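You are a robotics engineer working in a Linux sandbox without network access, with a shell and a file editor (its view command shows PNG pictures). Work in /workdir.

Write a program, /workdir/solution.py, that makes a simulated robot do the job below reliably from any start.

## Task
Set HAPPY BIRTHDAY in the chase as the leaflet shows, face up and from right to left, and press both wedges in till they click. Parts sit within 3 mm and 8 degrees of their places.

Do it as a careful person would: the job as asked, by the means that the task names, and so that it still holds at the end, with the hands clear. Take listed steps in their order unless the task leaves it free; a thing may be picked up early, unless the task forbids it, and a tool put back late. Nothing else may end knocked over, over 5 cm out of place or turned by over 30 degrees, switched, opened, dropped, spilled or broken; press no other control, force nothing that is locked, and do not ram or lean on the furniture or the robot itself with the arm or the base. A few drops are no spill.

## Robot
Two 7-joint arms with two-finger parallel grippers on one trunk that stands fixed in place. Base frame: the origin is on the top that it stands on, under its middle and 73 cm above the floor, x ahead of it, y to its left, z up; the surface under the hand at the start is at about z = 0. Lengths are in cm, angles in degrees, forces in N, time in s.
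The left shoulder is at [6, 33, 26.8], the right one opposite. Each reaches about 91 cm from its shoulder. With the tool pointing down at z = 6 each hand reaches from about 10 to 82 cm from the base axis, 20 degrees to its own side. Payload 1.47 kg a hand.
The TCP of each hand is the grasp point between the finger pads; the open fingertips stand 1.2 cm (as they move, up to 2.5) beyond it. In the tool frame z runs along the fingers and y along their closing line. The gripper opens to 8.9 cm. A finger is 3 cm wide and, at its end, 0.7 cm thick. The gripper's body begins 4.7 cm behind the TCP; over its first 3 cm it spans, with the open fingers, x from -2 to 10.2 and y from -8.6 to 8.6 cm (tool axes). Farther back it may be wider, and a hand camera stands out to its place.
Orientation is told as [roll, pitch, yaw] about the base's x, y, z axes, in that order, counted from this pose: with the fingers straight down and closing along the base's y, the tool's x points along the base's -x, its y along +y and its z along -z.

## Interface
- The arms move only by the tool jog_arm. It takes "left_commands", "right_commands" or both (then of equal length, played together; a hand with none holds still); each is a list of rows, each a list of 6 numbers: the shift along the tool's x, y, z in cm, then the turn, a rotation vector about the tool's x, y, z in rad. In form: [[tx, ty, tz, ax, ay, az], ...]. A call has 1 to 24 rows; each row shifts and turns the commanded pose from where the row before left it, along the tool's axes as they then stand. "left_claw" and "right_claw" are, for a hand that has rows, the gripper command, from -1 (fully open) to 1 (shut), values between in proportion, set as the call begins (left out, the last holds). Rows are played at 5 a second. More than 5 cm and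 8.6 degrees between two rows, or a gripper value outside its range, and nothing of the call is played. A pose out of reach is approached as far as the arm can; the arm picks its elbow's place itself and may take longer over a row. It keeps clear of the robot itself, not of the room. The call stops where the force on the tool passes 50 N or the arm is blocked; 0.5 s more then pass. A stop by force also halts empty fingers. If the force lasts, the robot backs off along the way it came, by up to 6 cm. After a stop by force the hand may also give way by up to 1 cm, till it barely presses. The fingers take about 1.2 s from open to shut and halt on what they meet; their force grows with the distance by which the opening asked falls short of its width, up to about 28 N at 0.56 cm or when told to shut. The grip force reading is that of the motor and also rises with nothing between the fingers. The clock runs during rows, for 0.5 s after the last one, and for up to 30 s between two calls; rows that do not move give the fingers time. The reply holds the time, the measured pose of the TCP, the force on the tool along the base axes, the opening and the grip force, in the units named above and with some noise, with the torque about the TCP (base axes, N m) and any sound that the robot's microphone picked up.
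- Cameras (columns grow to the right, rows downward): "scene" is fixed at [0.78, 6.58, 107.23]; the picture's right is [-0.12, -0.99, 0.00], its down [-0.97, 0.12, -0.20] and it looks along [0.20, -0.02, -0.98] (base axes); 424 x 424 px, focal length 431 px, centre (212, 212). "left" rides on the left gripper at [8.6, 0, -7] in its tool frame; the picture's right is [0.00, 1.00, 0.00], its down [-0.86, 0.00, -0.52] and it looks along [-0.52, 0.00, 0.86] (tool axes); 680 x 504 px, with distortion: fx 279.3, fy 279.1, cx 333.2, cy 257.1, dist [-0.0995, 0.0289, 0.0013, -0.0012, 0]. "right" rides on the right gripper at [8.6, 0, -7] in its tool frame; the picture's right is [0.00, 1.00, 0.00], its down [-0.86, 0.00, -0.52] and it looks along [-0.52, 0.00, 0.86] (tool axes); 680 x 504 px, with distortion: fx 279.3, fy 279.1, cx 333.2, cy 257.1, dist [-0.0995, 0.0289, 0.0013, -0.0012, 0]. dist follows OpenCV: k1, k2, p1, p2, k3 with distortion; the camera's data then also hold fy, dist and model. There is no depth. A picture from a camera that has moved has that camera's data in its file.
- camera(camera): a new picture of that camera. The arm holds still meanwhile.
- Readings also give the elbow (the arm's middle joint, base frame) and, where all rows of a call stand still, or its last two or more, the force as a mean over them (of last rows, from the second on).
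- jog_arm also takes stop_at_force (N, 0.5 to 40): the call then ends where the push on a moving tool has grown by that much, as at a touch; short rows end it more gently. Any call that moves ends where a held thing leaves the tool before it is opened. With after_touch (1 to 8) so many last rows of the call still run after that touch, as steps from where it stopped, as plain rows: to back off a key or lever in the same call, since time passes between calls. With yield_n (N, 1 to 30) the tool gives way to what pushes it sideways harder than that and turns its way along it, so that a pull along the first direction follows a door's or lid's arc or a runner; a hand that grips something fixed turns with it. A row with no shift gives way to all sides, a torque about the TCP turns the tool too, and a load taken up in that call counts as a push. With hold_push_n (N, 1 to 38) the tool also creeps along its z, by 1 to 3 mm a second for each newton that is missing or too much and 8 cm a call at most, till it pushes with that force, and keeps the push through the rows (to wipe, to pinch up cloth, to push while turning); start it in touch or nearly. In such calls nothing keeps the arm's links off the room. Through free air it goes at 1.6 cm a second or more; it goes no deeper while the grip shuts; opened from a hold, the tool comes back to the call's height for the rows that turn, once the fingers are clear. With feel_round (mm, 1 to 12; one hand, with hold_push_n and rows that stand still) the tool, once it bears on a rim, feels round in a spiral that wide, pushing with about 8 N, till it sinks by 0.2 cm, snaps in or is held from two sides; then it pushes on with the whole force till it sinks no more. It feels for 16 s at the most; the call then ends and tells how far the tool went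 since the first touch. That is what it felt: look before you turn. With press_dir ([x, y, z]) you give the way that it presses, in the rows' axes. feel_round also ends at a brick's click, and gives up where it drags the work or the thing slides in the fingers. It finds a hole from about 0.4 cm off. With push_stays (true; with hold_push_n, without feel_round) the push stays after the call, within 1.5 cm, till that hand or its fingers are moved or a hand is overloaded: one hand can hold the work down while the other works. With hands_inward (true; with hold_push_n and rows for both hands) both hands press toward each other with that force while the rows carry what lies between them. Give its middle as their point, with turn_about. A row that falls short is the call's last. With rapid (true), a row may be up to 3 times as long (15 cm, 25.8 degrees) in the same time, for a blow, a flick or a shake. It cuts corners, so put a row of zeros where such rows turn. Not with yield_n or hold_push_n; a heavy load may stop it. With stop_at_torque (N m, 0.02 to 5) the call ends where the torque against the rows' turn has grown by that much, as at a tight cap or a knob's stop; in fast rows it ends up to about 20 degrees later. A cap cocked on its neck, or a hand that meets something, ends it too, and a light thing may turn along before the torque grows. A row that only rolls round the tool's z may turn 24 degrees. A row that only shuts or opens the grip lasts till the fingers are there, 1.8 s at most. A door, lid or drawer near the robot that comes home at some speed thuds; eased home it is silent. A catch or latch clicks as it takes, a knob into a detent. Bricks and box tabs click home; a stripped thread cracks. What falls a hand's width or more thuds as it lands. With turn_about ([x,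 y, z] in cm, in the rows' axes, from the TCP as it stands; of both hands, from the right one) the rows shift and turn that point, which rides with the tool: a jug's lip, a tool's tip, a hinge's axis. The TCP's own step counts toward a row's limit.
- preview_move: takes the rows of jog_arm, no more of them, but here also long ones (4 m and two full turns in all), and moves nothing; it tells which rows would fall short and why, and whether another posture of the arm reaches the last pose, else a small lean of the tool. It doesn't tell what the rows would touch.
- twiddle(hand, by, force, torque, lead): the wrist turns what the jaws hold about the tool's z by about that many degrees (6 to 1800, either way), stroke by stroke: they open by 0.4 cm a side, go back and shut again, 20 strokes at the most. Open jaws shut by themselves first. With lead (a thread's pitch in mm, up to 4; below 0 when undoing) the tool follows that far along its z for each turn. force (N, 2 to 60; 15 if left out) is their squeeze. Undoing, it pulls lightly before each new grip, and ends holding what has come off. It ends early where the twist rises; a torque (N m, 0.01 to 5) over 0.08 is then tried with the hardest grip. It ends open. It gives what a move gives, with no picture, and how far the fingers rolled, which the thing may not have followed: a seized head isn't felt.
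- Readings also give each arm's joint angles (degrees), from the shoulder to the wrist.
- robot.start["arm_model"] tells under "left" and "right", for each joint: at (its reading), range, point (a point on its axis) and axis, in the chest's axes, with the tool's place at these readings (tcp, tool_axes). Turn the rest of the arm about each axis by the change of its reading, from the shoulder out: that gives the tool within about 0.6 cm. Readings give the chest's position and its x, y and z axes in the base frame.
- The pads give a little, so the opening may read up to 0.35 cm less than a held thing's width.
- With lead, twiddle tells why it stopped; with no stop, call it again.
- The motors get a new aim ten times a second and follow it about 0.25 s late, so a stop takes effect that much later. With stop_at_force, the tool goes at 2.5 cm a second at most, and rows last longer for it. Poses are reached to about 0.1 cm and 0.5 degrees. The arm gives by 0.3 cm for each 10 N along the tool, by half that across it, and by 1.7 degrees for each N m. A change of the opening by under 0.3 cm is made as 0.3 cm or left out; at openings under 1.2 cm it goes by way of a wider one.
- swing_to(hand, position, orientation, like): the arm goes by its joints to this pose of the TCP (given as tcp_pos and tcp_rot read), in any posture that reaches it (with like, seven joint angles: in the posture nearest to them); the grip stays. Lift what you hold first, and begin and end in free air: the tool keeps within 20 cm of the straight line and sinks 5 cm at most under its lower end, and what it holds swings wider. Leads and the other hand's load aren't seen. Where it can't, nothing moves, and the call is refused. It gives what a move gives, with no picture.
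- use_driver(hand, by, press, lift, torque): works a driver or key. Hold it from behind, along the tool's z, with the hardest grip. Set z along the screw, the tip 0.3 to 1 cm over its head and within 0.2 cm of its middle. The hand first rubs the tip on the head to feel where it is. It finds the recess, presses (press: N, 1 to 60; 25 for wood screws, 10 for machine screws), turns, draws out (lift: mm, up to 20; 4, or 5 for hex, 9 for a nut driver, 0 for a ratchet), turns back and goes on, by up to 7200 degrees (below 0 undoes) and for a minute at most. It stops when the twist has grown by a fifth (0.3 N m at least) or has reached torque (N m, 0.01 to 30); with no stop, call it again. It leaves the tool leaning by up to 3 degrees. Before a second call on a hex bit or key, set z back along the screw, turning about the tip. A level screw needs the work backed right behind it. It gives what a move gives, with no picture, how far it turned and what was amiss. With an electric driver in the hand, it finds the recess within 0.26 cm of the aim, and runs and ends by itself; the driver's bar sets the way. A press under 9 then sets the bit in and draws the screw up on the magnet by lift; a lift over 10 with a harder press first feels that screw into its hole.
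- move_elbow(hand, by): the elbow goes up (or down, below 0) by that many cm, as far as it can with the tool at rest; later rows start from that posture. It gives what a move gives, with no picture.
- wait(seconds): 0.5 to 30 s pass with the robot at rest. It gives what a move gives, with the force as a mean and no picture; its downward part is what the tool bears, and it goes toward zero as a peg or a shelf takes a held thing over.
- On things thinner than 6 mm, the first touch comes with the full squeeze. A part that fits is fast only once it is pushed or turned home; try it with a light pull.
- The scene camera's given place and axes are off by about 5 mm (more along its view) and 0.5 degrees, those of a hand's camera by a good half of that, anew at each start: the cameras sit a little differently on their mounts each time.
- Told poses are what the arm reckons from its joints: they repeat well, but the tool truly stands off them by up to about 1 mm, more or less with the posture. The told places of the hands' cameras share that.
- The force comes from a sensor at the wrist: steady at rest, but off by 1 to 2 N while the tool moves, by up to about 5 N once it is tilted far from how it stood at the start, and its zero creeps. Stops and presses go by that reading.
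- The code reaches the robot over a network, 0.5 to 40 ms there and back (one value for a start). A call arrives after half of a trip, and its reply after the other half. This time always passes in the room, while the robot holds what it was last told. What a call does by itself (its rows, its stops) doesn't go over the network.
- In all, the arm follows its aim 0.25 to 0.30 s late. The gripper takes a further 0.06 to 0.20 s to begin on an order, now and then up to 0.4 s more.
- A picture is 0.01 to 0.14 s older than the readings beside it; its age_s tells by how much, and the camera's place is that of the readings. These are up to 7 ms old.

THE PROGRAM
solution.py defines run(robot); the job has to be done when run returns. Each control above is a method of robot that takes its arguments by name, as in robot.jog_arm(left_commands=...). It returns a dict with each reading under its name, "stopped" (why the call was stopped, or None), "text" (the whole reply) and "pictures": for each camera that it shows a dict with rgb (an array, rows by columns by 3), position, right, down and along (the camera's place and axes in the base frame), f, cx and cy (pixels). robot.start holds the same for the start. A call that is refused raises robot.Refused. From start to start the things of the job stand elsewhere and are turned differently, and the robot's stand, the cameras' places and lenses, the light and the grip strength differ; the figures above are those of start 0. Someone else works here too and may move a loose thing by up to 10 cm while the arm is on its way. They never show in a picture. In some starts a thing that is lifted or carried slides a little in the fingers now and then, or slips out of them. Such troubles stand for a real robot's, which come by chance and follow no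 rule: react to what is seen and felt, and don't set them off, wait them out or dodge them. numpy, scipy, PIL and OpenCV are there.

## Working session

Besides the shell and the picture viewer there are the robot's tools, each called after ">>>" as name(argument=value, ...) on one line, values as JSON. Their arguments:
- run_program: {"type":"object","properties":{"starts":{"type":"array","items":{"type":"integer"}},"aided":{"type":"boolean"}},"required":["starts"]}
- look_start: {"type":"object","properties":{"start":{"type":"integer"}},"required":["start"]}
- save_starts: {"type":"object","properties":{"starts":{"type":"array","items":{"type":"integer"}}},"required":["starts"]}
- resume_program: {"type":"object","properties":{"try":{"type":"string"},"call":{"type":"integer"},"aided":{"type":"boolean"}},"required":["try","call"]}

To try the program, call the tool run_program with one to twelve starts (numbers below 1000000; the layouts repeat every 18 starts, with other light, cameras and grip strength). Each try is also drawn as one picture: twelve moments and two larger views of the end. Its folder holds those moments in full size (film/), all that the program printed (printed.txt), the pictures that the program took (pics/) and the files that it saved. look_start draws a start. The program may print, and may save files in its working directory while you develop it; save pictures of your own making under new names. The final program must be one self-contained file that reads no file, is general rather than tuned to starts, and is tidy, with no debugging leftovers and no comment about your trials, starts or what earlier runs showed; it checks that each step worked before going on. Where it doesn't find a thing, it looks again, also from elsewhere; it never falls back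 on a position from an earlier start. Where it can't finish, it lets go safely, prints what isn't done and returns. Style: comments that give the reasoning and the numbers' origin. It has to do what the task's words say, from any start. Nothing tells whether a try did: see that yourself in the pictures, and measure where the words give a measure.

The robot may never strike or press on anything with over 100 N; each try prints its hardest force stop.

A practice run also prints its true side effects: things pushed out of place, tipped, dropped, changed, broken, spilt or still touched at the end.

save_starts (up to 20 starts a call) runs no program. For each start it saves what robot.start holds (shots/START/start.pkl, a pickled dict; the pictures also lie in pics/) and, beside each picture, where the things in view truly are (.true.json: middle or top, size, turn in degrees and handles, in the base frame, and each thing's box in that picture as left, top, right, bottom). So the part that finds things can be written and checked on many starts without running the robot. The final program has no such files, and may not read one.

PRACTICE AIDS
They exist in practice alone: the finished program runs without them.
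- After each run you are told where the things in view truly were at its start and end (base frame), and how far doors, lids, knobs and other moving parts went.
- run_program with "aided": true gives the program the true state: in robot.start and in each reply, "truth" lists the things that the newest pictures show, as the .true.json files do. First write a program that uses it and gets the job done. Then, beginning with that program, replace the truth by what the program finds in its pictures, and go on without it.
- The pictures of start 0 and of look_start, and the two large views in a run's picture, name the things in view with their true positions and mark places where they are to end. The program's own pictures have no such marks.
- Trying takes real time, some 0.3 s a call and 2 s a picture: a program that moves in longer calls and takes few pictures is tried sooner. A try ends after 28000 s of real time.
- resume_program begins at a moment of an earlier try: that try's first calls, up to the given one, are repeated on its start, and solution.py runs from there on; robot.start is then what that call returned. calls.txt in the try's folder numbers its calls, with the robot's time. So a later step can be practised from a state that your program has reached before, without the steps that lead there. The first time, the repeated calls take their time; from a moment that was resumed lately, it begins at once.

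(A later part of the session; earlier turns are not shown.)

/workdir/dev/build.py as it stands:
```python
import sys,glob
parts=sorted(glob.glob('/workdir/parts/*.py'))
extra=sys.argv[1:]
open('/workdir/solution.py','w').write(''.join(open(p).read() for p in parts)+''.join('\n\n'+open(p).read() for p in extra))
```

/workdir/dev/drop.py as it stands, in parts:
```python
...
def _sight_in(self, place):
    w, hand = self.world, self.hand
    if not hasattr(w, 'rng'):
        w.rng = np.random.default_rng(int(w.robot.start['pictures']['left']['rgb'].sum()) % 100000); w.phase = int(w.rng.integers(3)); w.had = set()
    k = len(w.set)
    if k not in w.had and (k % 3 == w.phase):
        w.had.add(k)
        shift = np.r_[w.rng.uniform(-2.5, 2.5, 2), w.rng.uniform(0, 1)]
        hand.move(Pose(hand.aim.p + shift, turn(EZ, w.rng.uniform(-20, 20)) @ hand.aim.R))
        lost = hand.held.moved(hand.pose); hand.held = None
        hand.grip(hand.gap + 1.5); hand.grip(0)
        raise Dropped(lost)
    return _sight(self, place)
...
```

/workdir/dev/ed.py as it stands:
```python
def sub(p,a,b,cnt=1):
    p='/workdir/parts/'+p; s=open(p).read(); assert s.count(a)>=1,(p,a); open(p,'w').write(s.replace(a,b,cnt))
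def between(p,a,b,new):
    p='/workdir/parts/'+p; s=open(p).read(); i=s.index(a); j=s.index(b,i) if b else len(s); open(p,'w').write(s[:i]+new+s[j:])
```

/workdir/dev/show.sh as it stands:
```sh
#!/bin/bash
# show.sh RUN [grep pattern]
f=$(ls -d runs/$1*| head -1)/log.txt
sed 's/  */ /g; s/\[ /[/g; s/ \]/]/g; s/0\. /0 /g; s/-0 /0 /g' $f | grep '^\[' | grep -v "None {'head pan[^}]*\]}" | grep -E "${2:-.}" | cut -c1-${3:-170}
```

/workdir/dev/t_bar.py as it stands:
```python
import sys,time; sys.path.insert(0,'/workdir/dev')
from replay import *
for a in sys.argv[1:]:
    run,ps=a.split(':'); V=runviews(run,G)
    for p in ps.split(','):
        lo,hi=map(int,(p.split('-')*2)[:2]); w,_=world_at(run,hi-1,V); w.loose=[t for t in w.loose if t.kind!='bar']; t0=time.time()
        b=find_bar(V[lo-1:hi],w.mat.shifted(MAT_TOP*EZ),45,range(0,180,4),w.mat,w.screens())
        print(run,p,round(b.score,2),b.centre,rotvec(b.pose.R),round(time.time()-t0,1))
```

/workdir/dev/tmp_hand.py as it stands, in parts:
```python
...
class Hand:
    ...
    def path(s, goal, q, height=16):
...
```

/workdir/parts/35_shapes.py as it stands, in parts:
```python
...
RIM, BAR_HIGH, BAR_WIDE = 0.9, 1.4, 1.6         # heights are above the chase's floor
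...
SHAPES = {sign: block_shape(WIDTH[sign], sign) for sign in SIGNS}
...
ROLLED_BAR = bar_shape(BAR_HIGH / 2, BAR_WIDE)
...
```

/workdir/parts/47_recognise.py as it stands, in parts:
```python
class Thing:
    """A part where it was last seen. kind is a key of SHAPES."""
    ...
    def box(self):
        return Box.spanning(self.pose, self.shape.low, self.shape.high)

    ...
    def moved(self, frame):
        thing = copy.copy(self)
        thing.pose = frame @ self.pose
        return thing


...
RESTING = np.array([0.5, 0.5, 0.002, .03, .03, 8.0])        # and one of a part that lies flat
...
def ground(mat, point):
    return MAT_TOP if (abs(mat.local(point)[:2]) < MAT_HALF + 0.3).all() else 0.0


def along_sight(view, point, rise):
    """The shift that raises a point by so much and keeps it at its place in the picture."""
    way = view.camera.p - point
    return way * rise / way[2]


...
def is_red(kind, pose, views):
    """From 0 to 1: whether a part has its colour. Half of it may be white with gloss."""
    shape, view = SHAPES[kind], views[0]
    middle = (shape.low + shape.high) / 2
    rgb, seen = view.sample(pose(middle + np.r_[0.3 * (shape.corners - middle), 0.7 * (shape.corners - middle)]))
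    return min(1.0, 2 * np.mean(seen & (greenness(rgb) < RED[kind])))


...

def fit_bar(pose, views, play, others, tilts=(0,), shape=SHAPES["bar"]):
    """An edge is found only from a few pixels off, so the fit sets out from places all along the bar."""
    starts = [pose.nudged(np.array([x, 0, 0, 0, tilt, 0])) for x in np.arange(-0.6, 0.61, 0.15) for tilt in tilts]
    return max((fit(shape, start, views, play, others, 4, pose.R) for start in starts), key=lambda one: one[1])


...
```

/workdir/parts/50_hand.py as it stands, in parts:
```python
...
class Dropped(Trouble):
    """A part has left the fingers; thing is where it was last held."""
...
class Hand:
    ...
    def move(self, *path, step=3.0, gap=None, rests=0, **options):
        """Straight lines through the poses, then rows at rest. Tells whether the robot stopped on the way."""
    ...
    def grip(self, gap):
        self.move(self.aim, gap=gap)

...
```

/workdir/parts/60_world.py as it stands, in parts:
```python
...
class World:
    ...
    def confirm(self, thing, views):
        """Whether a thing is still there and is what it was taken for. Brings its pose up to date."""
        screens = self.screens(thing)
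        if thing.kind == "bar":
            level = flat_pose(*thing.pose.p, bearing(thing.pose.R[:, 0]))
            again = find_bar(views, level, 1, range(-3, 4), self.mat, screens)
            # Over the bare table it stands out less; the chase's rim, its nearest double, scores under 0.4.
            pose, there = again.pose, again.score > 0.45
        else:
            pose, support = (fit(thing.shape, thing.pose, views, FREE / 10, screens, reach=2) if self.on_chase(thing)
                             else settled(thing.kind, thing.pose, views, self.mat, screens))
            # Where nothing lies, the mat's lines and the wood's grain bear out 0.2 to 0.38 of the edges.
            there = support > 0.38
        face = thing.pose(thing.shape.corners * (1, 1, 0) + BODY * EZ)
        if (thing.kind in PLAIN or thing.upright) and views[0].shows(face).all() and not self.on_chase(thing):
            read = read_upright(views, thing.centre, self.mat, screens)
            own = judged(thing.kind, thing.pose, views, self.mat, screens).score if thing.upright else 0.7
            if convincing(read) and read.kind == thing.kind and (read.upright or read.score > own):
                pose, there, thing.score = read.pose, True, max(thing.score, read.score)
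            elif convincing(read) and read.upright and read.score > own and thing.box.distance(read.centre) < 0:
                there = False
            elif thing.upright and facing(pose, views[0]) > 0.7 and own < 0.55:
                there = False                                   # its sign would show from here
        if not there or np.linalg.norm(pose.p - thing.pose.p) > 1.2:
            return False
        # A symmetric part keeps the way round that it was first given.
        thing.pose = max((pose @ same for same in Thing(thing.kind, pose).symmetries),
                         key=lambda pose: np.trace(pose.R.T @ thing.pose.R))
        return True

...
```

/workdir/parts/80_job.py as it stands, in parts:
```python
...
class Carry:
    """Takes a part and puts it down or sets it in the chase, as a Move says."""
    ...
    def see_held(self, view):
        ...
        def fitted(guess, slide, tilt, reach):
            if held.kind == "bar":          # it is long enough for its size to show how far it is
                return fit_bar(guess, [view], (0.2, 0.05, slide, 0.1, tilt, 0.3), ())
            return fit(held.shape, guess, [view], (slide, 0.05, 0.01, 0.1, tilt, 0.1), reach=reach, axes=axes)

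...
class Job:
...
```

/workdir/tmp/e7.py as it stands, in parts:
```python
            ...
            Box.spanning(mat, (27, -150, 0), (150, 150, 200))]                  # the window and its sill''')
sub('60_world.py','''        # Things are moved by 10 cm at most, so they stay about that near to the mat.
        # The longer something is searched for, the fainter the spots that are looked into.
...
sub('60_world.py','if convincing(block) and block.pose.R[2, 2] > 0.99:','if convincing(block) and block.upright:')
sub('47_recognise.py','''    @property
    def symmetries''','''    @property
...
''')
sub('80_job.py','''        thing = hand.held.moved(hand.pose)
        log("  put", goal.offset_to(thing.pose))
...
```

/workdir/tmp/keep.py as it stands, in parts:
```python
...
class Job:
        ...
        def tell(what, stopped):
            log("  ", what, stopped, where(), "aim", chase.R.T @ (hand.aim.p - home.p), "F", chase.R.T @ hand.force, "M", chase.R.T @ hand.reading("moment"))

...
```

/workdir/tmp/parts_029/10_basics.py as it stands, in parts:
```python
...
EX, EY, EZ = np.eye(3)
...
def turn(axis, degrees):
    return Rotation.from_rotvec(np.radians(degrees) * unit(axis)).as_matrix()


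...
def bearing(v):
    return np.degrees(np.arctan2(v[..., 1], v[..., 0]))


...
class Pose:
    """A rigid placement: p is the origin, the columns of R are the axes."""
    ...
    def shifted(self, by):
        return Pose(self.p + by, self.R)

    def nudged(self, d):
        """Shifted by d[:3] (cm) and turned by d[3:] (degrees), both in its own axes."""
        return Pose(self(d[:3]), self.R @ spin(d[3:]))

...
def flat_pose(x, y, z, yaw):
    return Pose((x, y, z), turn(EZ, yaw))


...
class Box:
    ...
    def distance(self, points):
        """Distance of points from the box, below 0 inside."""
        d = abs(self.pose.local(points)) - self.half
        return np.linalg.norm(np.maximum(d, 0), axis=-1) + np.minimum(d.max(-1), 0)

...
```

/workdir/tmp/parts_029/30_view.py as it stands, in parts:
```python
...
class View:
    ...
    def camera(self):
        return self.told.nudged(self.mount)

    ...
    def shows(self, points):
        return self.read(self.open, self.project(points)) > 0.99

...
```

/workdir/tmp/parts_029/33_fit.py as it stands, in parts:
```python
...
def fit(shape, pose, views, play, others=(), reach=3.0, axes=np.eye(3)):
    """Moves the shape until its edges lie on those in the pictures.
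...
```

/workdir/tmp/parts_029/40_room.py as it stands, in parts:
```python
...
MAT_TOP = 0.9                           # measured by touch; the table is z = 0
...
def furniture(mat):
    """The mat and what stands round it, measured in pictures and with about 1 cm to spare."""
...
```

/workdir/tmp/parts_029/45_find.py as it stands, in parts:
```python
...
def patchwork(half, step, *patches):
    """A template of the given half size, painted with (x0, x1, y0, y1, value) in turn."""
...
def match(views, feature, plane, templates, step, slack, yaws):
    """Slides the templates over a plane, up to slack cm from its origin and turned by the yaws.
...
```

View /workdir/tmp/a.png

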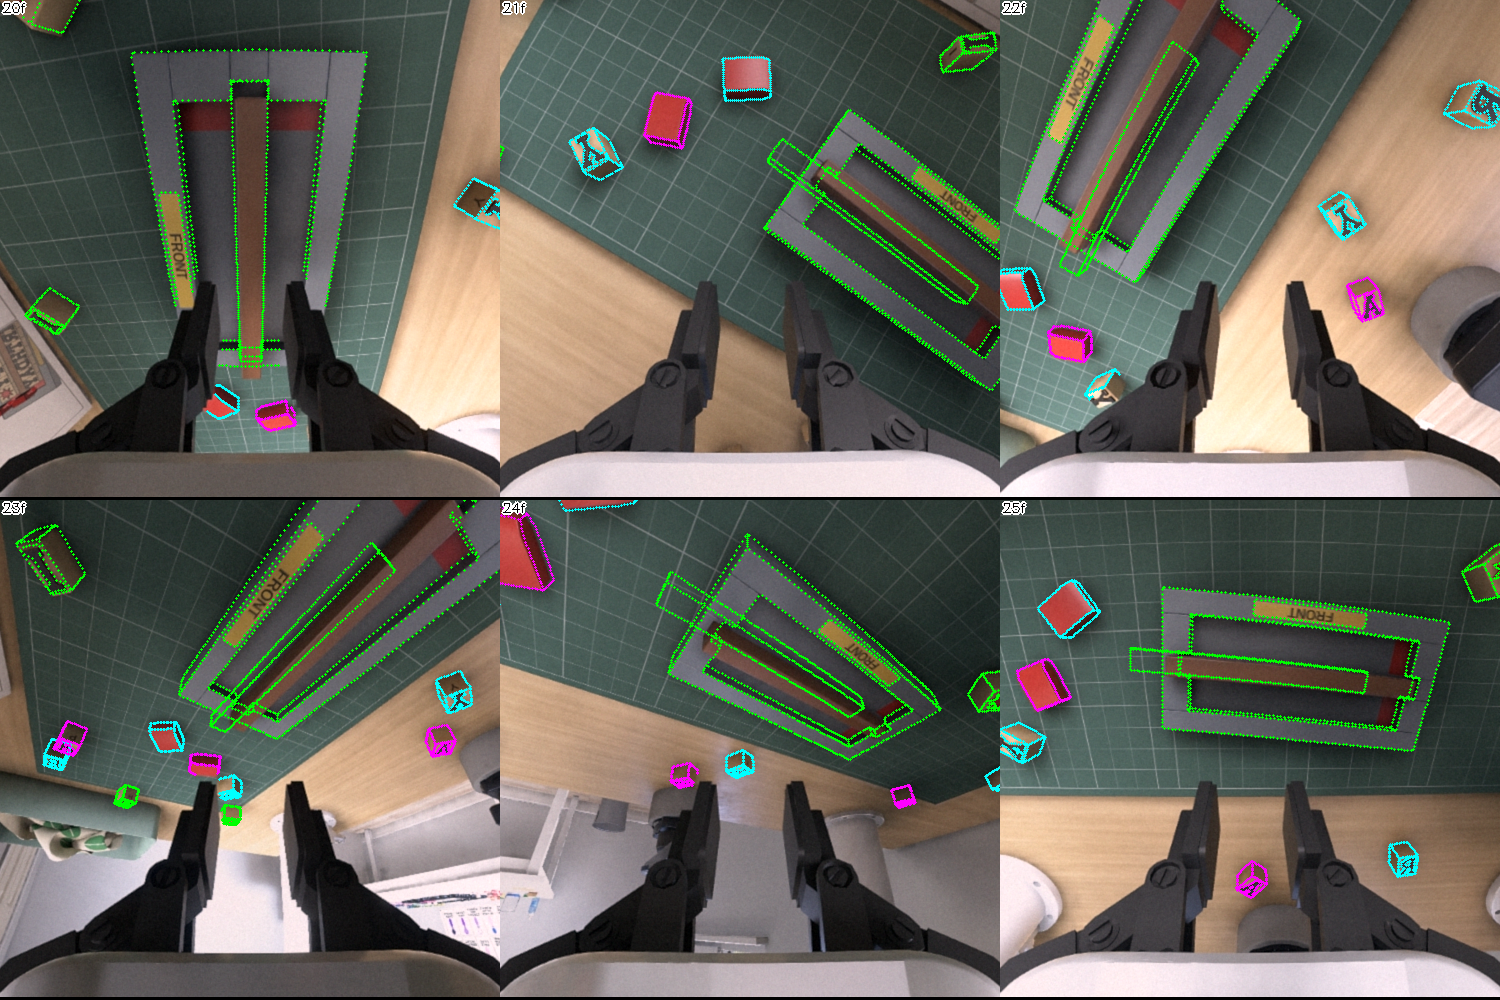

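```bash
cd /workdir && python3 - <<'E'
import sys; sys.path.insert(0,'dev')
from ed import *
between('47_recognise.py','''def fit_bar(''',None,'''def fit_bar(pose, views, play, others, tilts=(0,), shapes=(SHAPES["bar"], ROLLED_BAR)):
    """An edge is found only from a few pixels off, so the fit sets out from places all along the bar.
    Whether it lies on its side is left for the fingers to tell."""
    starts = [pose.nudged(np.array([x, 0, 0, 0, tilt, 0])) for x in np.arange(-0.6, 0.61, 0.15) for tilt in tilts]
    return max((fit(shape, start, views, play, others, 4, pose.R) for start in starts for shape in shapes),
               key=lambda one: one[1])


def is_propped(pose, solids):
    """Whether the bar can lie so: on something, and in nothing by more than a fit's error."""
    underside = pose(np.arange(-9, 9.1, 0.5)[:, None] * EX)
    return abs(np.min([underside[:, 2], *(box.distance(underside) for box in solids)])) < 0.4


def match_bar(views, plane, slack, yaws):
    """The bar is the one strip that is less green than both its sides, on the mat and on the table."""
    step = 0.15 if slack < 5 else 0.3
    template = patchwork((10.2, 1.9), step, (-99, 99, -99, 99, 1), (-9.2, 9.2, -0.9, 0.9, 0))
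    found = match(views, greenness, plane.shifted(0.9 * EZ), {"bar": template}, step, slack, yaws)
    return [(fitness, pose.shifted(-0.9 * EZ)) for fitness, _, pose in found]


def find_bar(views, near, slack, yaws, mat, others):
    guesses, solids, best = [], [furniture(mat)[0], *others], Thing("bar", near)
    for view in views:
        # The strip of table between the mat and the leaflet looks much the same.
        guesses += [(*one, view) for one in match_bar([view], near, slack, yaws)
                    if all(box.distance(one[1].p) > 2.5 for box in furniture(mat)[1:])][:1]
    for rank, (fitness, pose, view) in enumerate(sorted(guesses, key=lambda guess: -guess[0])[:4]):
        seeing = sorted(views, key=lambda view: np.linalg.norm(view.camera.p - pose.p) + 99 * ~view.shows(pose.p))
        pose = pose.shifted(along_sight(view, pose.p, ground(mat, pose.p) - pose.p[2]))
        fits = [(*fit_bar(pose, seeing[:2], RESTING, others), fitness)]
        if rank == 0 and not (fits[0][1] > 0.55 and is_propped(fits[0][0], solids)):
            # If it has fallen, it may lie across a block or the chase. A freer fit always gains a little.
            for rise in (0.7, 1.4, 2.1):
                raised = pose.shifted(along_sight(view, pose.p, rise))
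                for fitness, raised in match_bar(seeing[:3], raised, 2, range(-4, 5))[:1]:
                    raised, support = fit_bar(raised, seeing[:3], (0.5, 0.5, 0.5, 1, 3, 3), others, range(-12, 13, 4))
                    fits.append((raised, support - 0.05, fitness))
        for pose, support, fitness in fits:
            score = np.sqrt(max(0, fitness * support)) * is_red("bar", pose, seeing) * is_propped(pose, solids)
            best = Thing("bar", pose, score) if score > best.score else best
    return best
''')
sub('80_job.py','''(0.2, 0.05, slide, 0.1, tilt, 0.3), ())''','''(0.2, 0.05, slide, 0.1, tilt, 0.3), (), shapes=[held.shape])''')
sub('60_world.py','''        if thing.kind == "bar":
            level = flat_pose(*thing.pose.p, bearing(thing.pose.R[:, 0]))
''','''        if thing.kind == "bar" and thing.pose.p[2] > MAT_TOP + 0.2:
            pose, support = fit_bar(thing.pose, views, (0.3, 0.3, 0.05, 0.1, 0.3, 1), screens)
            there = support > 0.45
        elif thing.kind == "bar":
            level = flat_pose(*thing.pose.p, bearing(thing.pose.R[:, 0]))
''')
E
python3 dev/build.py dev/debug.py; python3 dev/t_bar.py 031_start11:21,22-26,27-35,36-40,41-45,46-54,55-59,24,26 030_start4:22,23-30,42,58 030_start11:21,38,64 029_start36:1-18 029_start60:1-18 027_start33:1-18
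```

```text
031_start11 21 0.76 [32.29  3.28  1.6 ] [-0.    0.   84.42] 0.6
031_start11 22-26 0.65 [31.92  0.35  3.08] [ 2.46 -2.13 84.54] 39.1
031_start11 27-35 0.64 [31.95  2.68  1.6 ] [ 0.   -0.   85.01] 4.8
031_start11 36-40 0.66 [32.08 -0.15  3.01] [ 1.61 -2.91 84.33] 39.0
031_start11 41-45 0.66 [31.95 -0.11  3.15] [ 3.04 -1.43 84.35] 37.9
031_start11 46-54 0.69 [31.96 -0.19  2.91] [ 2.31 -1.99 84.62] 40.7
031_start11 55-59 0.68 [32.15  0.17  2.9 ] [ 2.37 -2.17 84.37] 40.2
031_start11 24 0.71 [31.06  2.37  1.6 ] [-0.   -0.   86.42] 0.6
031_start11 26 0.63 [31.98  2.27  1.6 ] [ 0.    0.   85.22] 0.6
030_start4 22 0.61 [23.33 17.39  1.6 ] [0.   0.01 0.14] 0.6
030_start4 23-30 0.69 [23.44 17.2   1.6 ] [-0.   -0.01  0.2 ] 5.4
030_start4 42 0.57 [21.67 17.35  1.6 ] [ 0.    0.   -0.15] 12.6
030_start4 58 0.66 [23.27 17.31  1.6 ] [ 0.   -0.01  0.24] 0.7
030_start11 21 0.68 [23.53 15.98  1.6 ] [-0.   -0.01 -0.07] 0.6
030_start11 38 0.57 [23.55 16.06  1.6 ] [ 0.01 -0.01  0.48] 0.8
030_start11 64 0.58 [23.54 16.02  1.6 ] [-0.   -0.01  0.33] 0.6
029_start36 1-18 0.73 [47.98 11.81  1.6 ] [  0.02  -0.02 100.92] 5.9
029_start60 1-18 0.75 [42.07  2.19  1.6 ] [-0.   -0.01 73.69] 6.1
027_start33 1-18 0.83 [41.46 -1.67  1.6 ] [ -0.01   0.01 117.25] 6.6
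```

```bash
cd /workdir && python3 - <<'E'
import sys; sys.path.insert(0,'dev')
from ed import *
sub('47_recognise.py','''    underside = pose(np.arange(-9, 9.1, 0.5)[:, None] * EX)
    return abs(np.min([underside[:, 2], *(box.distance(underside) for box in solids)])) < 0.4
''','''    core = pose(np.arange(-8.4, 8.5, 0.4)[:, None] * EX + BAR_HIGH / 2 * EZ)
    return abs(np.min([core[:, 2], *(box.distance(core) for box in solids)]) - BAR_HIGH / 2) < 0.5
''')
E
python3 dev/build.py dev/debug.py; python3 dev/t_bar.py 031_start11:21,22-26,27-35,41-45,46-54,24,26 030_start4:22 
cat > dev/roll.py <<'E'
_sight = Carry.sight_in
def _sight_in(self, place):
    w, hand = self.world, self.hand
    if not hasattr(w, 'rng'):
        w.rng = np.random.default_rng(int(w.robot.start['pictures']['left']['rgb'].sum()) % 100000); w.n = 0
    if place.kind == 'bar' and w.n < 3:
        w.n += 1
        shift = np.r_[w.rng.uniform(-4, 4, 2), w.rng.uniform(0, 1)]
        hand.move(Pose(hand.aim.p + shift, turn(EZ, w.rng.uniform(-30, 30)) @ hand.aim.R @ turn(EX, w.rng.uniform(-15, 15))))
        lost = hand.held.moved(hand.pose); hand.held = None
        hand.grip(hand.gap + 1.5); hand.grip(0)
        raise Dropped(lost)
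    return _sight(self, place)
Carry.sight_in = _sight_in
_work = Job.work
def _short(self):
    self.parts_all = self.parts
    self.listed = lambda: collections.Counter(p.kind for p in self.parts_all)
    self.parts = self.parts[:1]
    _work(self)
Job.work = _short
E
python3 dev/build.py dev/debug.py dev/roll.py
```

```text
031_start11 21 0.0 [35.5 -2.1  1.6] [ 0.  0. -0.] 10.9
031_start11 22-26 0.69 [32.04  0.49  2.72] [ 2.86 -1.96 84.46] 41.5
031_start11 27-35 0.75 [32.02  0.1   3.24] [ 3.86 -1.39 84.52] 39.0
031_start11 41-45 0.66 [31.95 -0.11  3.15] [ 3.04 -1.43 84.35] 38.3
031_start11 46-54 0.69 [31.96 -0.19  2.91] [ 2.31 -1.99 84.62] 41.7
031_start11 24 0.74 [31.83 -0.03  2.93] [ 4.83 -2.29 83.61] 12.3
031_start11 26 0.0 [35.5 -2.1  1.6] [ 0.  0. -0.] 11.9
030_start4 22 0.61 [23.33 17.39  1.6 ] [0.   0.01 0.14] 0.6
```

>>> run_program(starts=[1,11,15], aided=true)

```text
start 1: the program ran to its end; ended at 234 s after 121 calls; force stops 0; side effects: none; picture: runs/032_start1/film.png
truly, at the start (base frame, cm): type chase middle [29.3, -10.2, 1.9], turned -81.0 degrees; spacing bar middle [41.0, -12.0, 1.6], turned -90.0 degrees; star block middle [45.6, -18.5, 2.1], turned -109.0 degrees; letter h block middle [32.7, 24.0, 2.1], turned 153.0 degrees; letter a block middle [15.5, -5.5, 1.2], turned -85.0 degrees; letter p block middle [42.4, 22.3, 2.1], turned 6.0 degrees; letter p block middle [47.9, -35.0, 2.1], turned 105.0 degrees; letter y block middle [14.2, 14.2, 1.2], turned -144.0 degrees; star block middle [10.4, 6.5, 1.2], turned 18.0 degrees; letter b block middle [48.3, 11.8, 2.1], turned -42.0 degrees; letter i block middle [37.0, -24.2, 2.1], turned -162.0 degrees; letter r block middle [29.3, -28.0, 2.1], turned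 114.0 degrees; letter t block middle [14.8, -17.7, 1.2], turned -26.0 degrees; letter h block middle [45.3, -44.8, 2.1], turned 74.0 degrees; letter d block middle [40.7, -42.0, 2.1], turned -86.0 degrees; letter a block middle [32.0, -42.9, 2.1], turned -108.0 degrees
truly, at the end (base frame, cm): type chase middle [29.3, -10.2, 1.9], turned -81.0 degrees; spacing bar middle [29.3, -10.2, 2.7], turned -81.0 degrees; star block middle [45.6, -18.5, 2.1], turned -109.0 degrees; letter h block middle [32.7, 24.0, 2.1], turned 153.0 degrees; letter a block middle [15.5, -5.5, 1.2], turned -85.0 degrees; letter p block middle [42.4, 22.3, 2.1], turned 6.0 degrees; letter p block middle [47.9, -35.0, 2.1], turned 105.0 degrees; letter y block middle [14.2, 14.2, 1.2], turned -144.0 degrees; star block middle [10.4, 6.5, 1.2], turned 18.0 degrees; letter b block middle [48.3, 11.8, 2.1], turned -42.0 degrees; letter i block middle [37.0, -24.2, 2.1], turned -162.0 degrees; letter r block middle [29.3, -28.0, 2.1], turned 114.0 degrees; letter t block middle [14.8, -17.7, 1.2], turned -26.0 degrees; letter h block middle [45.3, -44.8, 2.1], turned 74.0 degrees; letter d block middle [40.7, -42.0, 2.1], turned -86.0 degrees; letter a block middle [32.0, -42.9, 2.1], turned -108.0 degrees
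Trying again: the bar slipped out of the fingers
Trying again: the bar slipped out of the fingers
Trying again: the bar slipped out of the fingers
HAPPY BIRTHDAY is set and both wedges have clicked.

start 11: the program ran to its end; ended at 326 s after 149 calls; force stops 0; side effects: none; picture: runs/032_start11/film.png
truly, at the start (base frame, cm): type chase middle [32.0, -0.6, 1.9], turned 84.0 degrees; spacing bar middle [41.0, -2.0, 1.6], turned -90.0 degrees; star block middle [39.8, -14.7, 2.1], turned -140.0 degrees; letter h block middle [38.2, 33.9, 2.1], turned 164.0 degrees; letter a block middle [10.1, 3.1, 1.2], turned -129.0 degrees; letter p block middle [46.0, 22.0, 2.1], turned -13.0 degrees; letter p block middle [46.8, -28.4, 2.1], turned 98.0 degrees; letter y block middle [26.5, 23.7, 2.1], turned 148.0 degrees; star block middle [21.8, 32.7, 2.1], turned 12.0 degrees; letter b block middle [47.2, 26.3, 2.1], turned 176.0 degrees; letter i block middle [47.5, 3.5, 2.1], turned 38.0 degrees; letter r block middle [12.6, -13.3, 1.2], turned -82.0 degrees; letter t block middle [21.6, -27.3, 2.1], turned 65.0 degrees; letter h block middle [32.3, -35.3, 2.1], turned -68.0 degrees; letter d block middle [46.2, -35.7, 2.1], turned 121.0 degrees; letter a block middle [40.1, -31.2, 2.1], turned 10.0 degrees
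truly, at the end (base frame, cm): type chase middle [32.0, -0.6, 1.9], turned 84.0 degrees; spacing bar middle [32.0, -0.6, 2.7], turned -95.0 degrees; star block middle [39.8, -14.7, 2.1], turned -140.0 degrees; letter h block middle [38.2, 33.9, 2.1], turned 164.0 degrees; letter a block middle [10.1, 3.1, 1.2], turned -129.0 degrees; letter p block middle [46.0, 22.0, 2.1], turned -13.0 degrees; letter p block middle [46.8, -28.4, 2.1], turned 98.0 degrees; letter y block middle [26.5, 23.7, 2.1], turned 148.0 degrees; star block middle [21.8, 32.7, 2.1], turned 12.0 degrees; letter b block middle [47.2, 26.3, 2.1], turned 176.0 degrees; letter i block middle [47.5, 3.5, 2.1], turned 38.0 degrees; letter r block middle [12.6, -13.3, 1.2], turned -82.0 degrees; letter t block middle [21.6, -27.3, 2.1], turned 65.0 degrees; letter h block middle [32.3, -35.3, 2.1], turned -68.0 degrees; letter d block middle [46.2, -35.7, 2.1], turned 121.0 degrees; letter a block middle [40.1, -31.2, 2.1], turned 10.0 degrees
Trying again: the bar slipped out of the fingers
Trying again: the bar slipped out of the fingers
Trying again: the bar slipped out of the fingers
HAPPY BIRTHDAY is set and both wedges have clicked.

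start 15: the program ran to its end; ended at 338 s after 150 calls; force stops 0; side effects: none; picture: runs/032_start15/film.png
truly, at the start (base frame, cm): type chase middle [29.5, 3.0, 1.9], turned -90.0 degrees; spacing bar middle [41.6, -1.5, 1.6], turned -62.0 degrees; star block middle [40.9, -18.8, 2.1], turned -89.0 degrees; letter h block middle [38.3, 26.6, 2.1], turned 167.0 degrees; letter a block middle [20.8, 9.9, 2.1], turned -68.0 degrees; letter p block middle [45.8, 28.4, 2.1], turned -82.0 degrees; letter p block middle [29.6, -30.1, 2.1], turned -65.0 degrees; letter y block middle [22.5, 38.4, 2.1], turned 67.0 degrees; star block middle [21.5, 32.3, 2.1], turned -169.0 degrees; letter b block middle [42.6, 34.0, 2.1], turned 4.0 degrees; letter i block middle [49.6, 9.5, 2.1], turned -169.0 degrees; letter r block middle [20.6, -18.1, 2.1], turned -150.0 degrees; letter t block middle [14.9, -12.1, 1.2], turned 107.0 degrees; letter h block middle [33.6, -22.1, 2.1], turned -86.0 degrees; letter d block middle [37.4, -28.7, 2.1], turned -132.0 degrees; letter a block middle [44.0, -31.4, 2.1], turned -108.0 degrees
truly, at the end (base frame, cm): type chase middle [29.5, 3.0, 1.9], turned -90.0 degrees; spacing bar middle [29.5, 3.0, 2.7], turned 90.0 degrees; star block middle [40.9, -18.8, 2.1], turned -89.0 degrees; letter h block middle [38.3, 26.6, 2.1], turned 167.0 degrees; letter a block middle [20.8, 9.9, 2.1], turned -68.0 degrees; letter p block middle [45.8, 28.4, 2.1], turned -82.0 degrees; letter p block middle [29.6, -30.1, 2.1], turned -65.0 degrees; letter y block middle [22.5, 38.4, 2.1], turned 66.0 degrees; star block middle [21.5, 32.3, 2.1], turned -169.0 degrees; letter b block middle [42.6, 34.0, 2.1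], turned 4.0 degrees; letter i block middle [49.6, 9.5, 2.1], turned -169.0 degrees; letter r block middle [20.6, -18.1, 2.1], turned -150.0 degrees; letter t block middle [14.9, -12.1, 1.2], turned 107.0 degrees; letter h block middle [33.6, -22.1, 2.1], turned -86.0 degrees; letter d block middle [37.4, -28.7, 2.1], turned -132.0 degrees; letter a block middle [44.0, -31.4, 2.1], turned -108.0 degrees
Trying again: the bar slipped out of the fingers
Trying again: the bar slipped out of the fingers
Trying again: the bar slipped out of the fingers
Trying again: the bar slipped out of the fingers
HAPPY BIRTHDAY is set and both wedges have clicked.
```

```bash
cd /workdir && for s in 1 11 15; do dev/show.sh 032_start$s/ "pick|gripped|DROPPED|looking|examined|make room" 110 | cut -d' ' -f3-; echo; done
```

```text
sed: can't read runs/032_start1/calls.txt/log.txt: Not a directory
sed: can't read runs/032_start11/calls.txt/log.txt: Not a directory
sed: can't read runs/032_start15/calls.txt/log.txt: Not a directory
```

```bash
cd /workdir && for s in 1 11 15; do grep -E "pick|gripped|DROPPED|looking|examined|make room" runs/032_start$s/log.txt | sed 's/  */ /g' | cut -d' ' -f3- | cut -c1-110; echo; done
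```

```text
74s] pick bar left True 0.8 [-0.19 0.09 -0. -0.01 -0.02 -0.03] [ 40.95 -11.98 1.6 ] True 0.3
79s] gripped False 1.59 1.6
88s] DROPPED [27.3 -9.54 8.19] [-0.93 -1.88 6.19]
105s] pick bar left True 0.74 [-0.2 -0.03 -0.03 -0.02 0.25 0.07] [27.35 -9.68 3.07] True 2.5
110s] gripped False 1.59 1.6
120s] DROPPED [34.68 -6.17 8.67] [-3.02 5.95 6.67]
128s] pick bar left True 0.77 [-0.08 0.1 -0. 0.01 -0.01 0.12] [41.88 -7.11 1.6 ] True 0.3
133s] gripped False 1.59 1.6
143s] DROPPED [ 32.36 -10.87 7.79] [1.23 2.88 5.79]
202s] pick bar left True 0.75 [ 0.36 0.03 0.04 -0. -0.92 -0.05] [ 32.51 -10.6 3.28] True 3.4
207s] gripped False 1.59 1.6

73s] pick bar left True 0.86 [-0.01 -0.07 -0. 0. 0. -0.21] [41.01 -2.05 1.6 ] True 0.3
78s] gripped False 1.6 1.6
85s] DROPPED [35.08 2.14 8.07] [ 3.02 -2.85 6.07]
141s] pick bar left True 0.75 [ 0.05 0.01 0.01 0. -0.58 -0. ] [33.08 3.24 3.14] True 0.8
146s] gripped False 1.41 1.6
180s] DROPPED [37.42 -2.78 7.76] [-1.66 -5.64 5.76]
241s] pick bar right True 0.77 [0. 0. 0. 0. 0. 0.] [38.65 -2.1 3.02] True 1.7
245s] gripped False 1.6 1.6
252s] DROPPED [30.02 -3.17 8.27] [-2.74 1.69 6.27]
267s] pick bar right True 0.67 [ 0.37 0.02 -0.08 -0.01 0.11 -0.1 ] [31.87 -2.54 3.16] True 0.1
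272s] gripped False 1.41 1.6

77s] pick bar left True 0.83 [-0.01 -0.01 0. 0.01 -0.01 -0.13] [41.58 -1.4 1.6 ] True 0.3
82s] gripped False 1.61 1.6
84s] DROPPED [41.59 -1.42 6.64] [ 4.55 12.13 4.64]
99s] pick bar left True 0.69 [-0.11 -0.01 0. -0.01 -0.01 0.04] [41.57 -1.38 1.6 ] True 0.3
104s] gripped False 1.61 1.6
114s] DROPPED [31.36 -0.46 8.13] [3.56 1.91 6.13]
172s] pick bar left True 0.71 [-0.52 -0.14 -0.06 0. 0.02 -0.13] [31.23 -0.55 3.12] True 1.5
174s] pick bar left True 0.71 [0. 0. 0. 0. 0. 0.] [31.23 -0.55 3.12] True 2.3
179s] gripped False 1.61 1.6
185s] DROPPED [31.34 4.82 8.05] [-1.72 1.9 6.05]
241s] pick bar left True 0.71 [ 0.02 -0.01 0.03 0. -0.49 0.08] [30.69 5.44 3.52] True 0.5
246s] gripped False 1.61 1.6
255s] DROPPED [28.89 3.55 8.58] [-0.46 -0.55 6.58]
314s] pick bar left True 0.72 [-0.04 -0.01 -0. -0. 0.51 -0.07] [28.82 3.74 3.06] True 0.1
319s] gripped False 1.61 1.6
```

```bash
cd /workdir && sed -i 's/if k not in w.had and (k % 3 == w.phase):/if k not in w.had and (k % 3 == w.phase or k > 15):/' dev/drop.py && python3 dev/build.py dev/debug.py dev/drop.py && rm -rf tmp/parts_029 && cp -r parts tmp/parts_033
```

```text
(no output)
```

>>> run_program(starts=[5,7,14,17], aided=true)

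```text
start 5: the program ran to its end; ended at 1223 s after 650 calls; force stops 0; side effects: none; picture: runs/033_start5/film.png
truly, at the start (base frame, cm): type chase middle [29.7, -14.5, 1.9], turned -90.0 degrees; spacing bar middle [44.5, -12.8, 1.6], turned 102.0 degrees; star block middle [42.5, -33.9, 2.1], turned 115.0 degrees; letter h block middle [31.9, 23.6, 2.1], turned 155.0 degrees; letter a block middle [21.2, -1.2, 2.1], turned -136.0 degrees; letter p block middle [47.4, 19.2, 2.1], turned 116.0 degrees; letter p block middle [40.8, -47.6, 2.1], turned -44.0 degrees; letter y block middle [27.3, 24.5, 2.1], turned -123.0 degrees; star block middle [13.0, 20.8, 1.2], turned -36.0 degrees; letter b block middle [37.5, 17.8, 2.1], turned 2.0 degrees; letter i block middle [38.5, -5.1, 2.1], turned 168.0 degrees; letter r block middle [12.8, -18.9, 1.2], turned 89.0 degrees; letter t block middle [17.6, -35.5, 1.0], turned 121.0 degrees; letter h block middle [34.6, -42.9, 2.1], turned -35.0 degrees; letter d block middle [31.0, -35.0, 2.1], turned -151.0 degrees; letter a block middle [44.1, -39.8, 2.1], turned 173.0 degrees
truly, at the end (base frame, cm): type chase middle [29.7, -14.5, 1.9], turned -90.0 degrees; spacing bar middle [29.7, -14.5, 2.7], turned -90.0 degrees; star block middle [31.9, -21.6, 3.2], turned 90.0 degrees; letter h block middle [31.9, -19.3, 3.2], turned 90.0 degrees; letter a block middle [31.9, -17.3, 3.2], turned -90.0 degrees; letter p block middle [31.9, -15.3, 3.2], turned -90.0 degrees; letter p block middle [31.9, -13.3, 3.2], turned -90.0 degrees; letter y block middle [27.3, 24.5, 2.1], turned -123.0 degrees; star block middle [31.8, -8.8, 3.2], turned 90.0 degrees; letter b block middle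 [13.6, -29.6, 1.0], turned -34.0 degrees; letter i block middle [38.5, -5.1, 2.1], turned 168.0 degrees; letter r block middle [12.8, -18.9, 1.2], turned 89.0 degrees; letter t block middle [38.5, 8.8, 1.9], turned -176.0 degrees; letter h block middle [40.3, -18.5, 1.9], turned 5.0 degrees; letter d block middle [27.3, -27.5, 2.1], turned -152.0 degrees; letter a block middle [44.1, -39.8, 2.1], turned 173.0 degrees
Trying again: the H slipped out of the fingers
Trying again: the P slipped out of the fingers
Trying again: the B slipped out of the fingers
Trying again: the left arm has no way there
Trying again: the left arm has no way there
Trying again: the right arm has no way there
Trying again: the right arm has no way there
Trying again: the left arm was held up on its way
Trying again: neither hand can take the B
Trying again: the left arm has no way there
Trying again: the left arm has no way there
Trying again: neither hand can take the B
Trying again: the left arm has no way there
Trying again: neither hand can take the B
Trying again: the left arm has no way there
Trying again: the left arm has no way there
Trying again: neither hand can take the B
Not done: B, I, R, T, H, D, A, Y, wedge, wedge.

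start 7: the program ran to its end; ended at 1950 s after 1143 calls; force stops 0; side effects: none; picture: runs/033_start7/film.png
truly, at the start (base frame, cm): type chase middle [29.5, -12.0, 1.9], turned -90.0 degrees; spacing bar middle [37.3, -20.3, 1.6], turned 88.0 degrees; star block middle [46.1, -18.7, 2.1], turned 100.0 degrees; letter h block middle [41.3, 13.3, 2.1], turned -67.0 degrees; letter a block middle [16.1, -7.2, 1.2], turned 107.0 degrees; letter p block middle [48.6, 11.5, 2.1], turned -95.0 degrees; letter p block middle [36.0, -42.5, 2.1], turned -73.0 degrees; letter y block middle [17.4, 19.5, 1.2], turned 20.0 degrees; star block middle [21.3, 9.6, 2.1], turned 127.0 degrees; letter b block middle [34.3, 16.3, 2.1], turned -148.0 degrees; letter i block middle [46.7, -7.5, 2.1], turned -80.0 degrees; letter r block middle [18.1, -27.5, 1.0], turned -4.0 degrees; letter t block middle [18.2, -18.7, 1.0], turned 40.0 degrees; letter h block middle [47.6, -46.3, 2.1], turned 68.0 degrees; letter d block middle [44.4, -39.4, 2.1], turned -15.0 degrees; letter a block middle [31.1, -36.4, 2.1], turned -89.0 degrees
truly, at the end (base frame, cm): type chase middle [29.5, -12.0, 1.9], turned -90.0 degrees; spacing bar middle [29.6, -12.1, 2.7], turned -90.0 degrees; star block middle [31.7, -19.1, 3.2], turned -90.0 degrees; letter h block middle [27.4, -12.1, 3.2], turned 90.0 degrees; letter a block middle [31.7, -14.8, 3.2], turned -90.0 degrees; letter p block middle [31.7, -10.8, 3.2], turned -90.0 degrees; letter p block middle [31.7, -12.8, 3.2], turned -90.0 degrees; letter y block middle [27.4, -6.1, 3.2], turned -90.0 degrees; star block middle [31.7, -6.5, 3.2], turned 90.0 degrees; letter b block middle [27.4, -19.4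, 3.2], turned -90.0 degrees; letter i block middle [27.4, -17.8, 3.2], turned 90.0 degrees; letter r block middle [27.4, -16.1, 3.2], turned -90.0 degrees; letter t block middle [27.4, -14.1, 3.2], turned -90.0 degrees; letter h block middle [31.7, -16.8, 3.2], turned 90.0 degrees; letter d block middle [27.4, -10.1, 3.2], turned -90.0 degrees; letter a block middle [27.4, -8.1, 3.2], turned -90.0 degrees
Trying again: the H slipped out of the fingers
Trying again: the P slipped out of the fingers
Trying again: the B slipped out of the fingers
Trying again: the T slipped out of the fingers
Trying again: the A slipped out of the fingers
Trying again: the wedge slipped out of the fingers
Trying again: the wedge slipped out of the fingers
HAPPY BIRTHDAY is set and both wedges have clicked.

start 14: the program ran to its end; ended at 1910 s after 1158 calls; force stops 0; side effects: none; picture: runs/033_start14/film.png
truly, at the start (base frame, cm): type chase middle [29.5, -12.0, 1.9], turned -90.0 degrees; spacing bar middle [46.2, 7.2, 1.6], turned -96.0 degrees; star block middle [46.7, -17.5, 2.1], turned 27.0 degrees; letter h block middle [39.7, 15.5, 2.1], turned 120.0 degrees; letter a block middle [15.6, -13.5, 1.2], turned -83.0 degrees; letter p block middle [34.3, 24.4, 2.1], turned -71.0 degrees; letter p block middle [46.4, -35.1, 2.1], turned -170.0 degrees; letter y block middle [13.1, 17.6, 1.2], turned -115.0 degrees; star block middle [19.3, 24.5, 1.7], turned -135.0 degrees; letter b block middle [30.2, 13.1, 2.1], turned -135.0 degrees; letter i block middle [42.9, -22.5, 2.1], turned 149.0 degrees; letter r block middle [18.9, -33.0, 1.5], turned -107.0 degrees; letter t block middle [29.6, -29.1, 2.1], turned 104.0 degrees; letter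 h block middle [48.5, -39.5, 2.1], turned -153.0 degrees; letter d block middle [41.4, -44.5, 2.1], turned 74.0 degrees; letter a block middle [41.5, -39.9, 2.1], turned -166.0 degrees
truly, at the end (base frame, cm): type chase middle [29.5, -12.0, 1.9], turned -90.0 degrees; spacing bar middle [29.6, -12.1, 2.7], turned 90.0 degrees; star block middle [31.7, -19.1, 3.2], turned -90.0 degrees; letter h block middle [27.3, -12.1, 3.2], turned -90.0 degrees; letter a block middle [27.4, -8.1, 3.2], turned -90.0 degrees; letter p block middle [31.7, -10.8, 3.2], turned -90.0 degrees; letter p block middle [31.7, -12.8, 3.2], turned -90.0 degrees; letter y block middle [31.7, -8.8, 3.2], turned -90.0 degrees; star block middle [31.7, -6.4, 3.2], turned -90.0 degrees; letter b block middle [27.4, -19.4, 3.2], turned -90.0 degrees; letter i block middle [27.4, -17.8, 3.2], turned -90.0 degrees; letter r block middle [27.3, -16.1, 3.2], turned -90.0 degrees; letter t block middle [27.4, -14.1, 3.2], turned -90.0 degrees; letter h block middle [31.7, -16.8, 3.2], turned 90.0 degrees; letter d block middle [27.4, -10.1, 3.2], turned -90.0 degrees; letter a block middle [31.7, -14.8, 3.2], turned -90.0 degrees
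Trying again: the H slipped out of the fingers
Trying again: the P slipped out of the fingers
Trying again: the B slipped out of the fingers
Trying again: the left arm has no way there
Trying again: the T slipped out of the fingers
Trying again: the A slipped out of the fingers
Trying again: the wedge slipped out of the fingers
Trying again: the wedge slipped out of the fingers
HAPPY BIRTHDAY is set and both wedges have clicked.

start 17: the program ran to its end; ended at 1572 s after 978 calls; force stops 0; side effects: none; picture: runs/033_start17/film.png
truly, at the start (base frame, cm): type chase middle [29.8, 5.8, 1.9], turned 72.0 degrees; spacing bar middle [41.0, 8.0, 1.6], turned -90.0 degrees; star block middle [45.4, -2.3, 2.1], turned 34.0 degrees; letter h block middle [48.0, 31.4, 2.1], turned 149.0 degrees; letter a block middle [5.8, 17.0, 1.2], turned -45.0 degrees; letter p block middle [40.5, 36.2, 2.1], turned 7.0 degrees; letter p block middle [47.3, -27.2, 2.1], turned -79.0 degrees; letter y block middle [18.3, 32.9, 1.3], turned 112.0 degrees; star block middle [25.5, 28.3, 2.1], turned 52.0 degrees; letter b block middle [31.4, 41.6, 2.1], turned -159.0 degrees; letter i block middle [40.0, -10.8, 2.1], turned -172.0 degrees; letter r block middle [13.7, -15.0, 1.2], turned 51.0 degrees; letter t block middle [25.0, -18.9, 2.1], turned -12.0 degrees; letter h block middle [31.3, -25.3, 2.1], turned 89.0 degrees; letter d block middle [37.8, -19.3, 2.1], turned 163.0 degrees; letter a block middle [40.1, -24.9, 2.1], turned -135.0 degrees
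truly, at the end (base frame, cm): type chase middle [29.8, 5.8, 1.9], turned 72.0 degrees; spacing bar middle [29.8, 5.9, 2.7], turned -108.0 degrees; star block middle [29.9, 13.3, 3.2], turned 72.0 degrees; letter h block middle [29.1, 11.0, 3.2], turned -108.0 degrees; letter a block middle [30.7, 1.5, 3.2], turned 73.0 degrees; letter p block middle [27.9, 7.2, 3.2], turned 72.0 degrees; letter p block middle [27.3, 5.3, 3.2], turned 72.0 degrees; letter y block middle [30.1, -0.4, 3.2], turned 73.0 degrees; star block middle [26.0, 1.2, 3.2], turned 72.0 degrees; letter b block middle [34.1, 12.3, 3.2], turned 72.0 degrees; letter i block middle [33.6, 10.7, 3.2], turned -108.0 degrees; letter r block middle [33.1, 9.1, 3.2], turned 72.0 degrees; letter t block middle [32.5, 7.2, 3.2], turned 73.0 degrees; letter h block middle [31.9, 5.3, 3.2], turned 73.0 degrees; letter d block middle [31.3, 3.4, 3.2], turned 73.0 degrees; letter a block middle [28.5, 9.1, 3.2], turned 72.0 degrees
Trying again: the H slipped out of the fingers
Trying again: the P slipped out of the fingers
Trying again: the B slipped out of the fingers
Trying again: the T slipped out of the fingers
Trying again: the A slipped out of the fingers
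Trying again: the wedge slipped out of the fingers
Trying again: the wedge slipped out of the fingers
HAPPY BIRTHDAY is set and both wedges have clicked.
```

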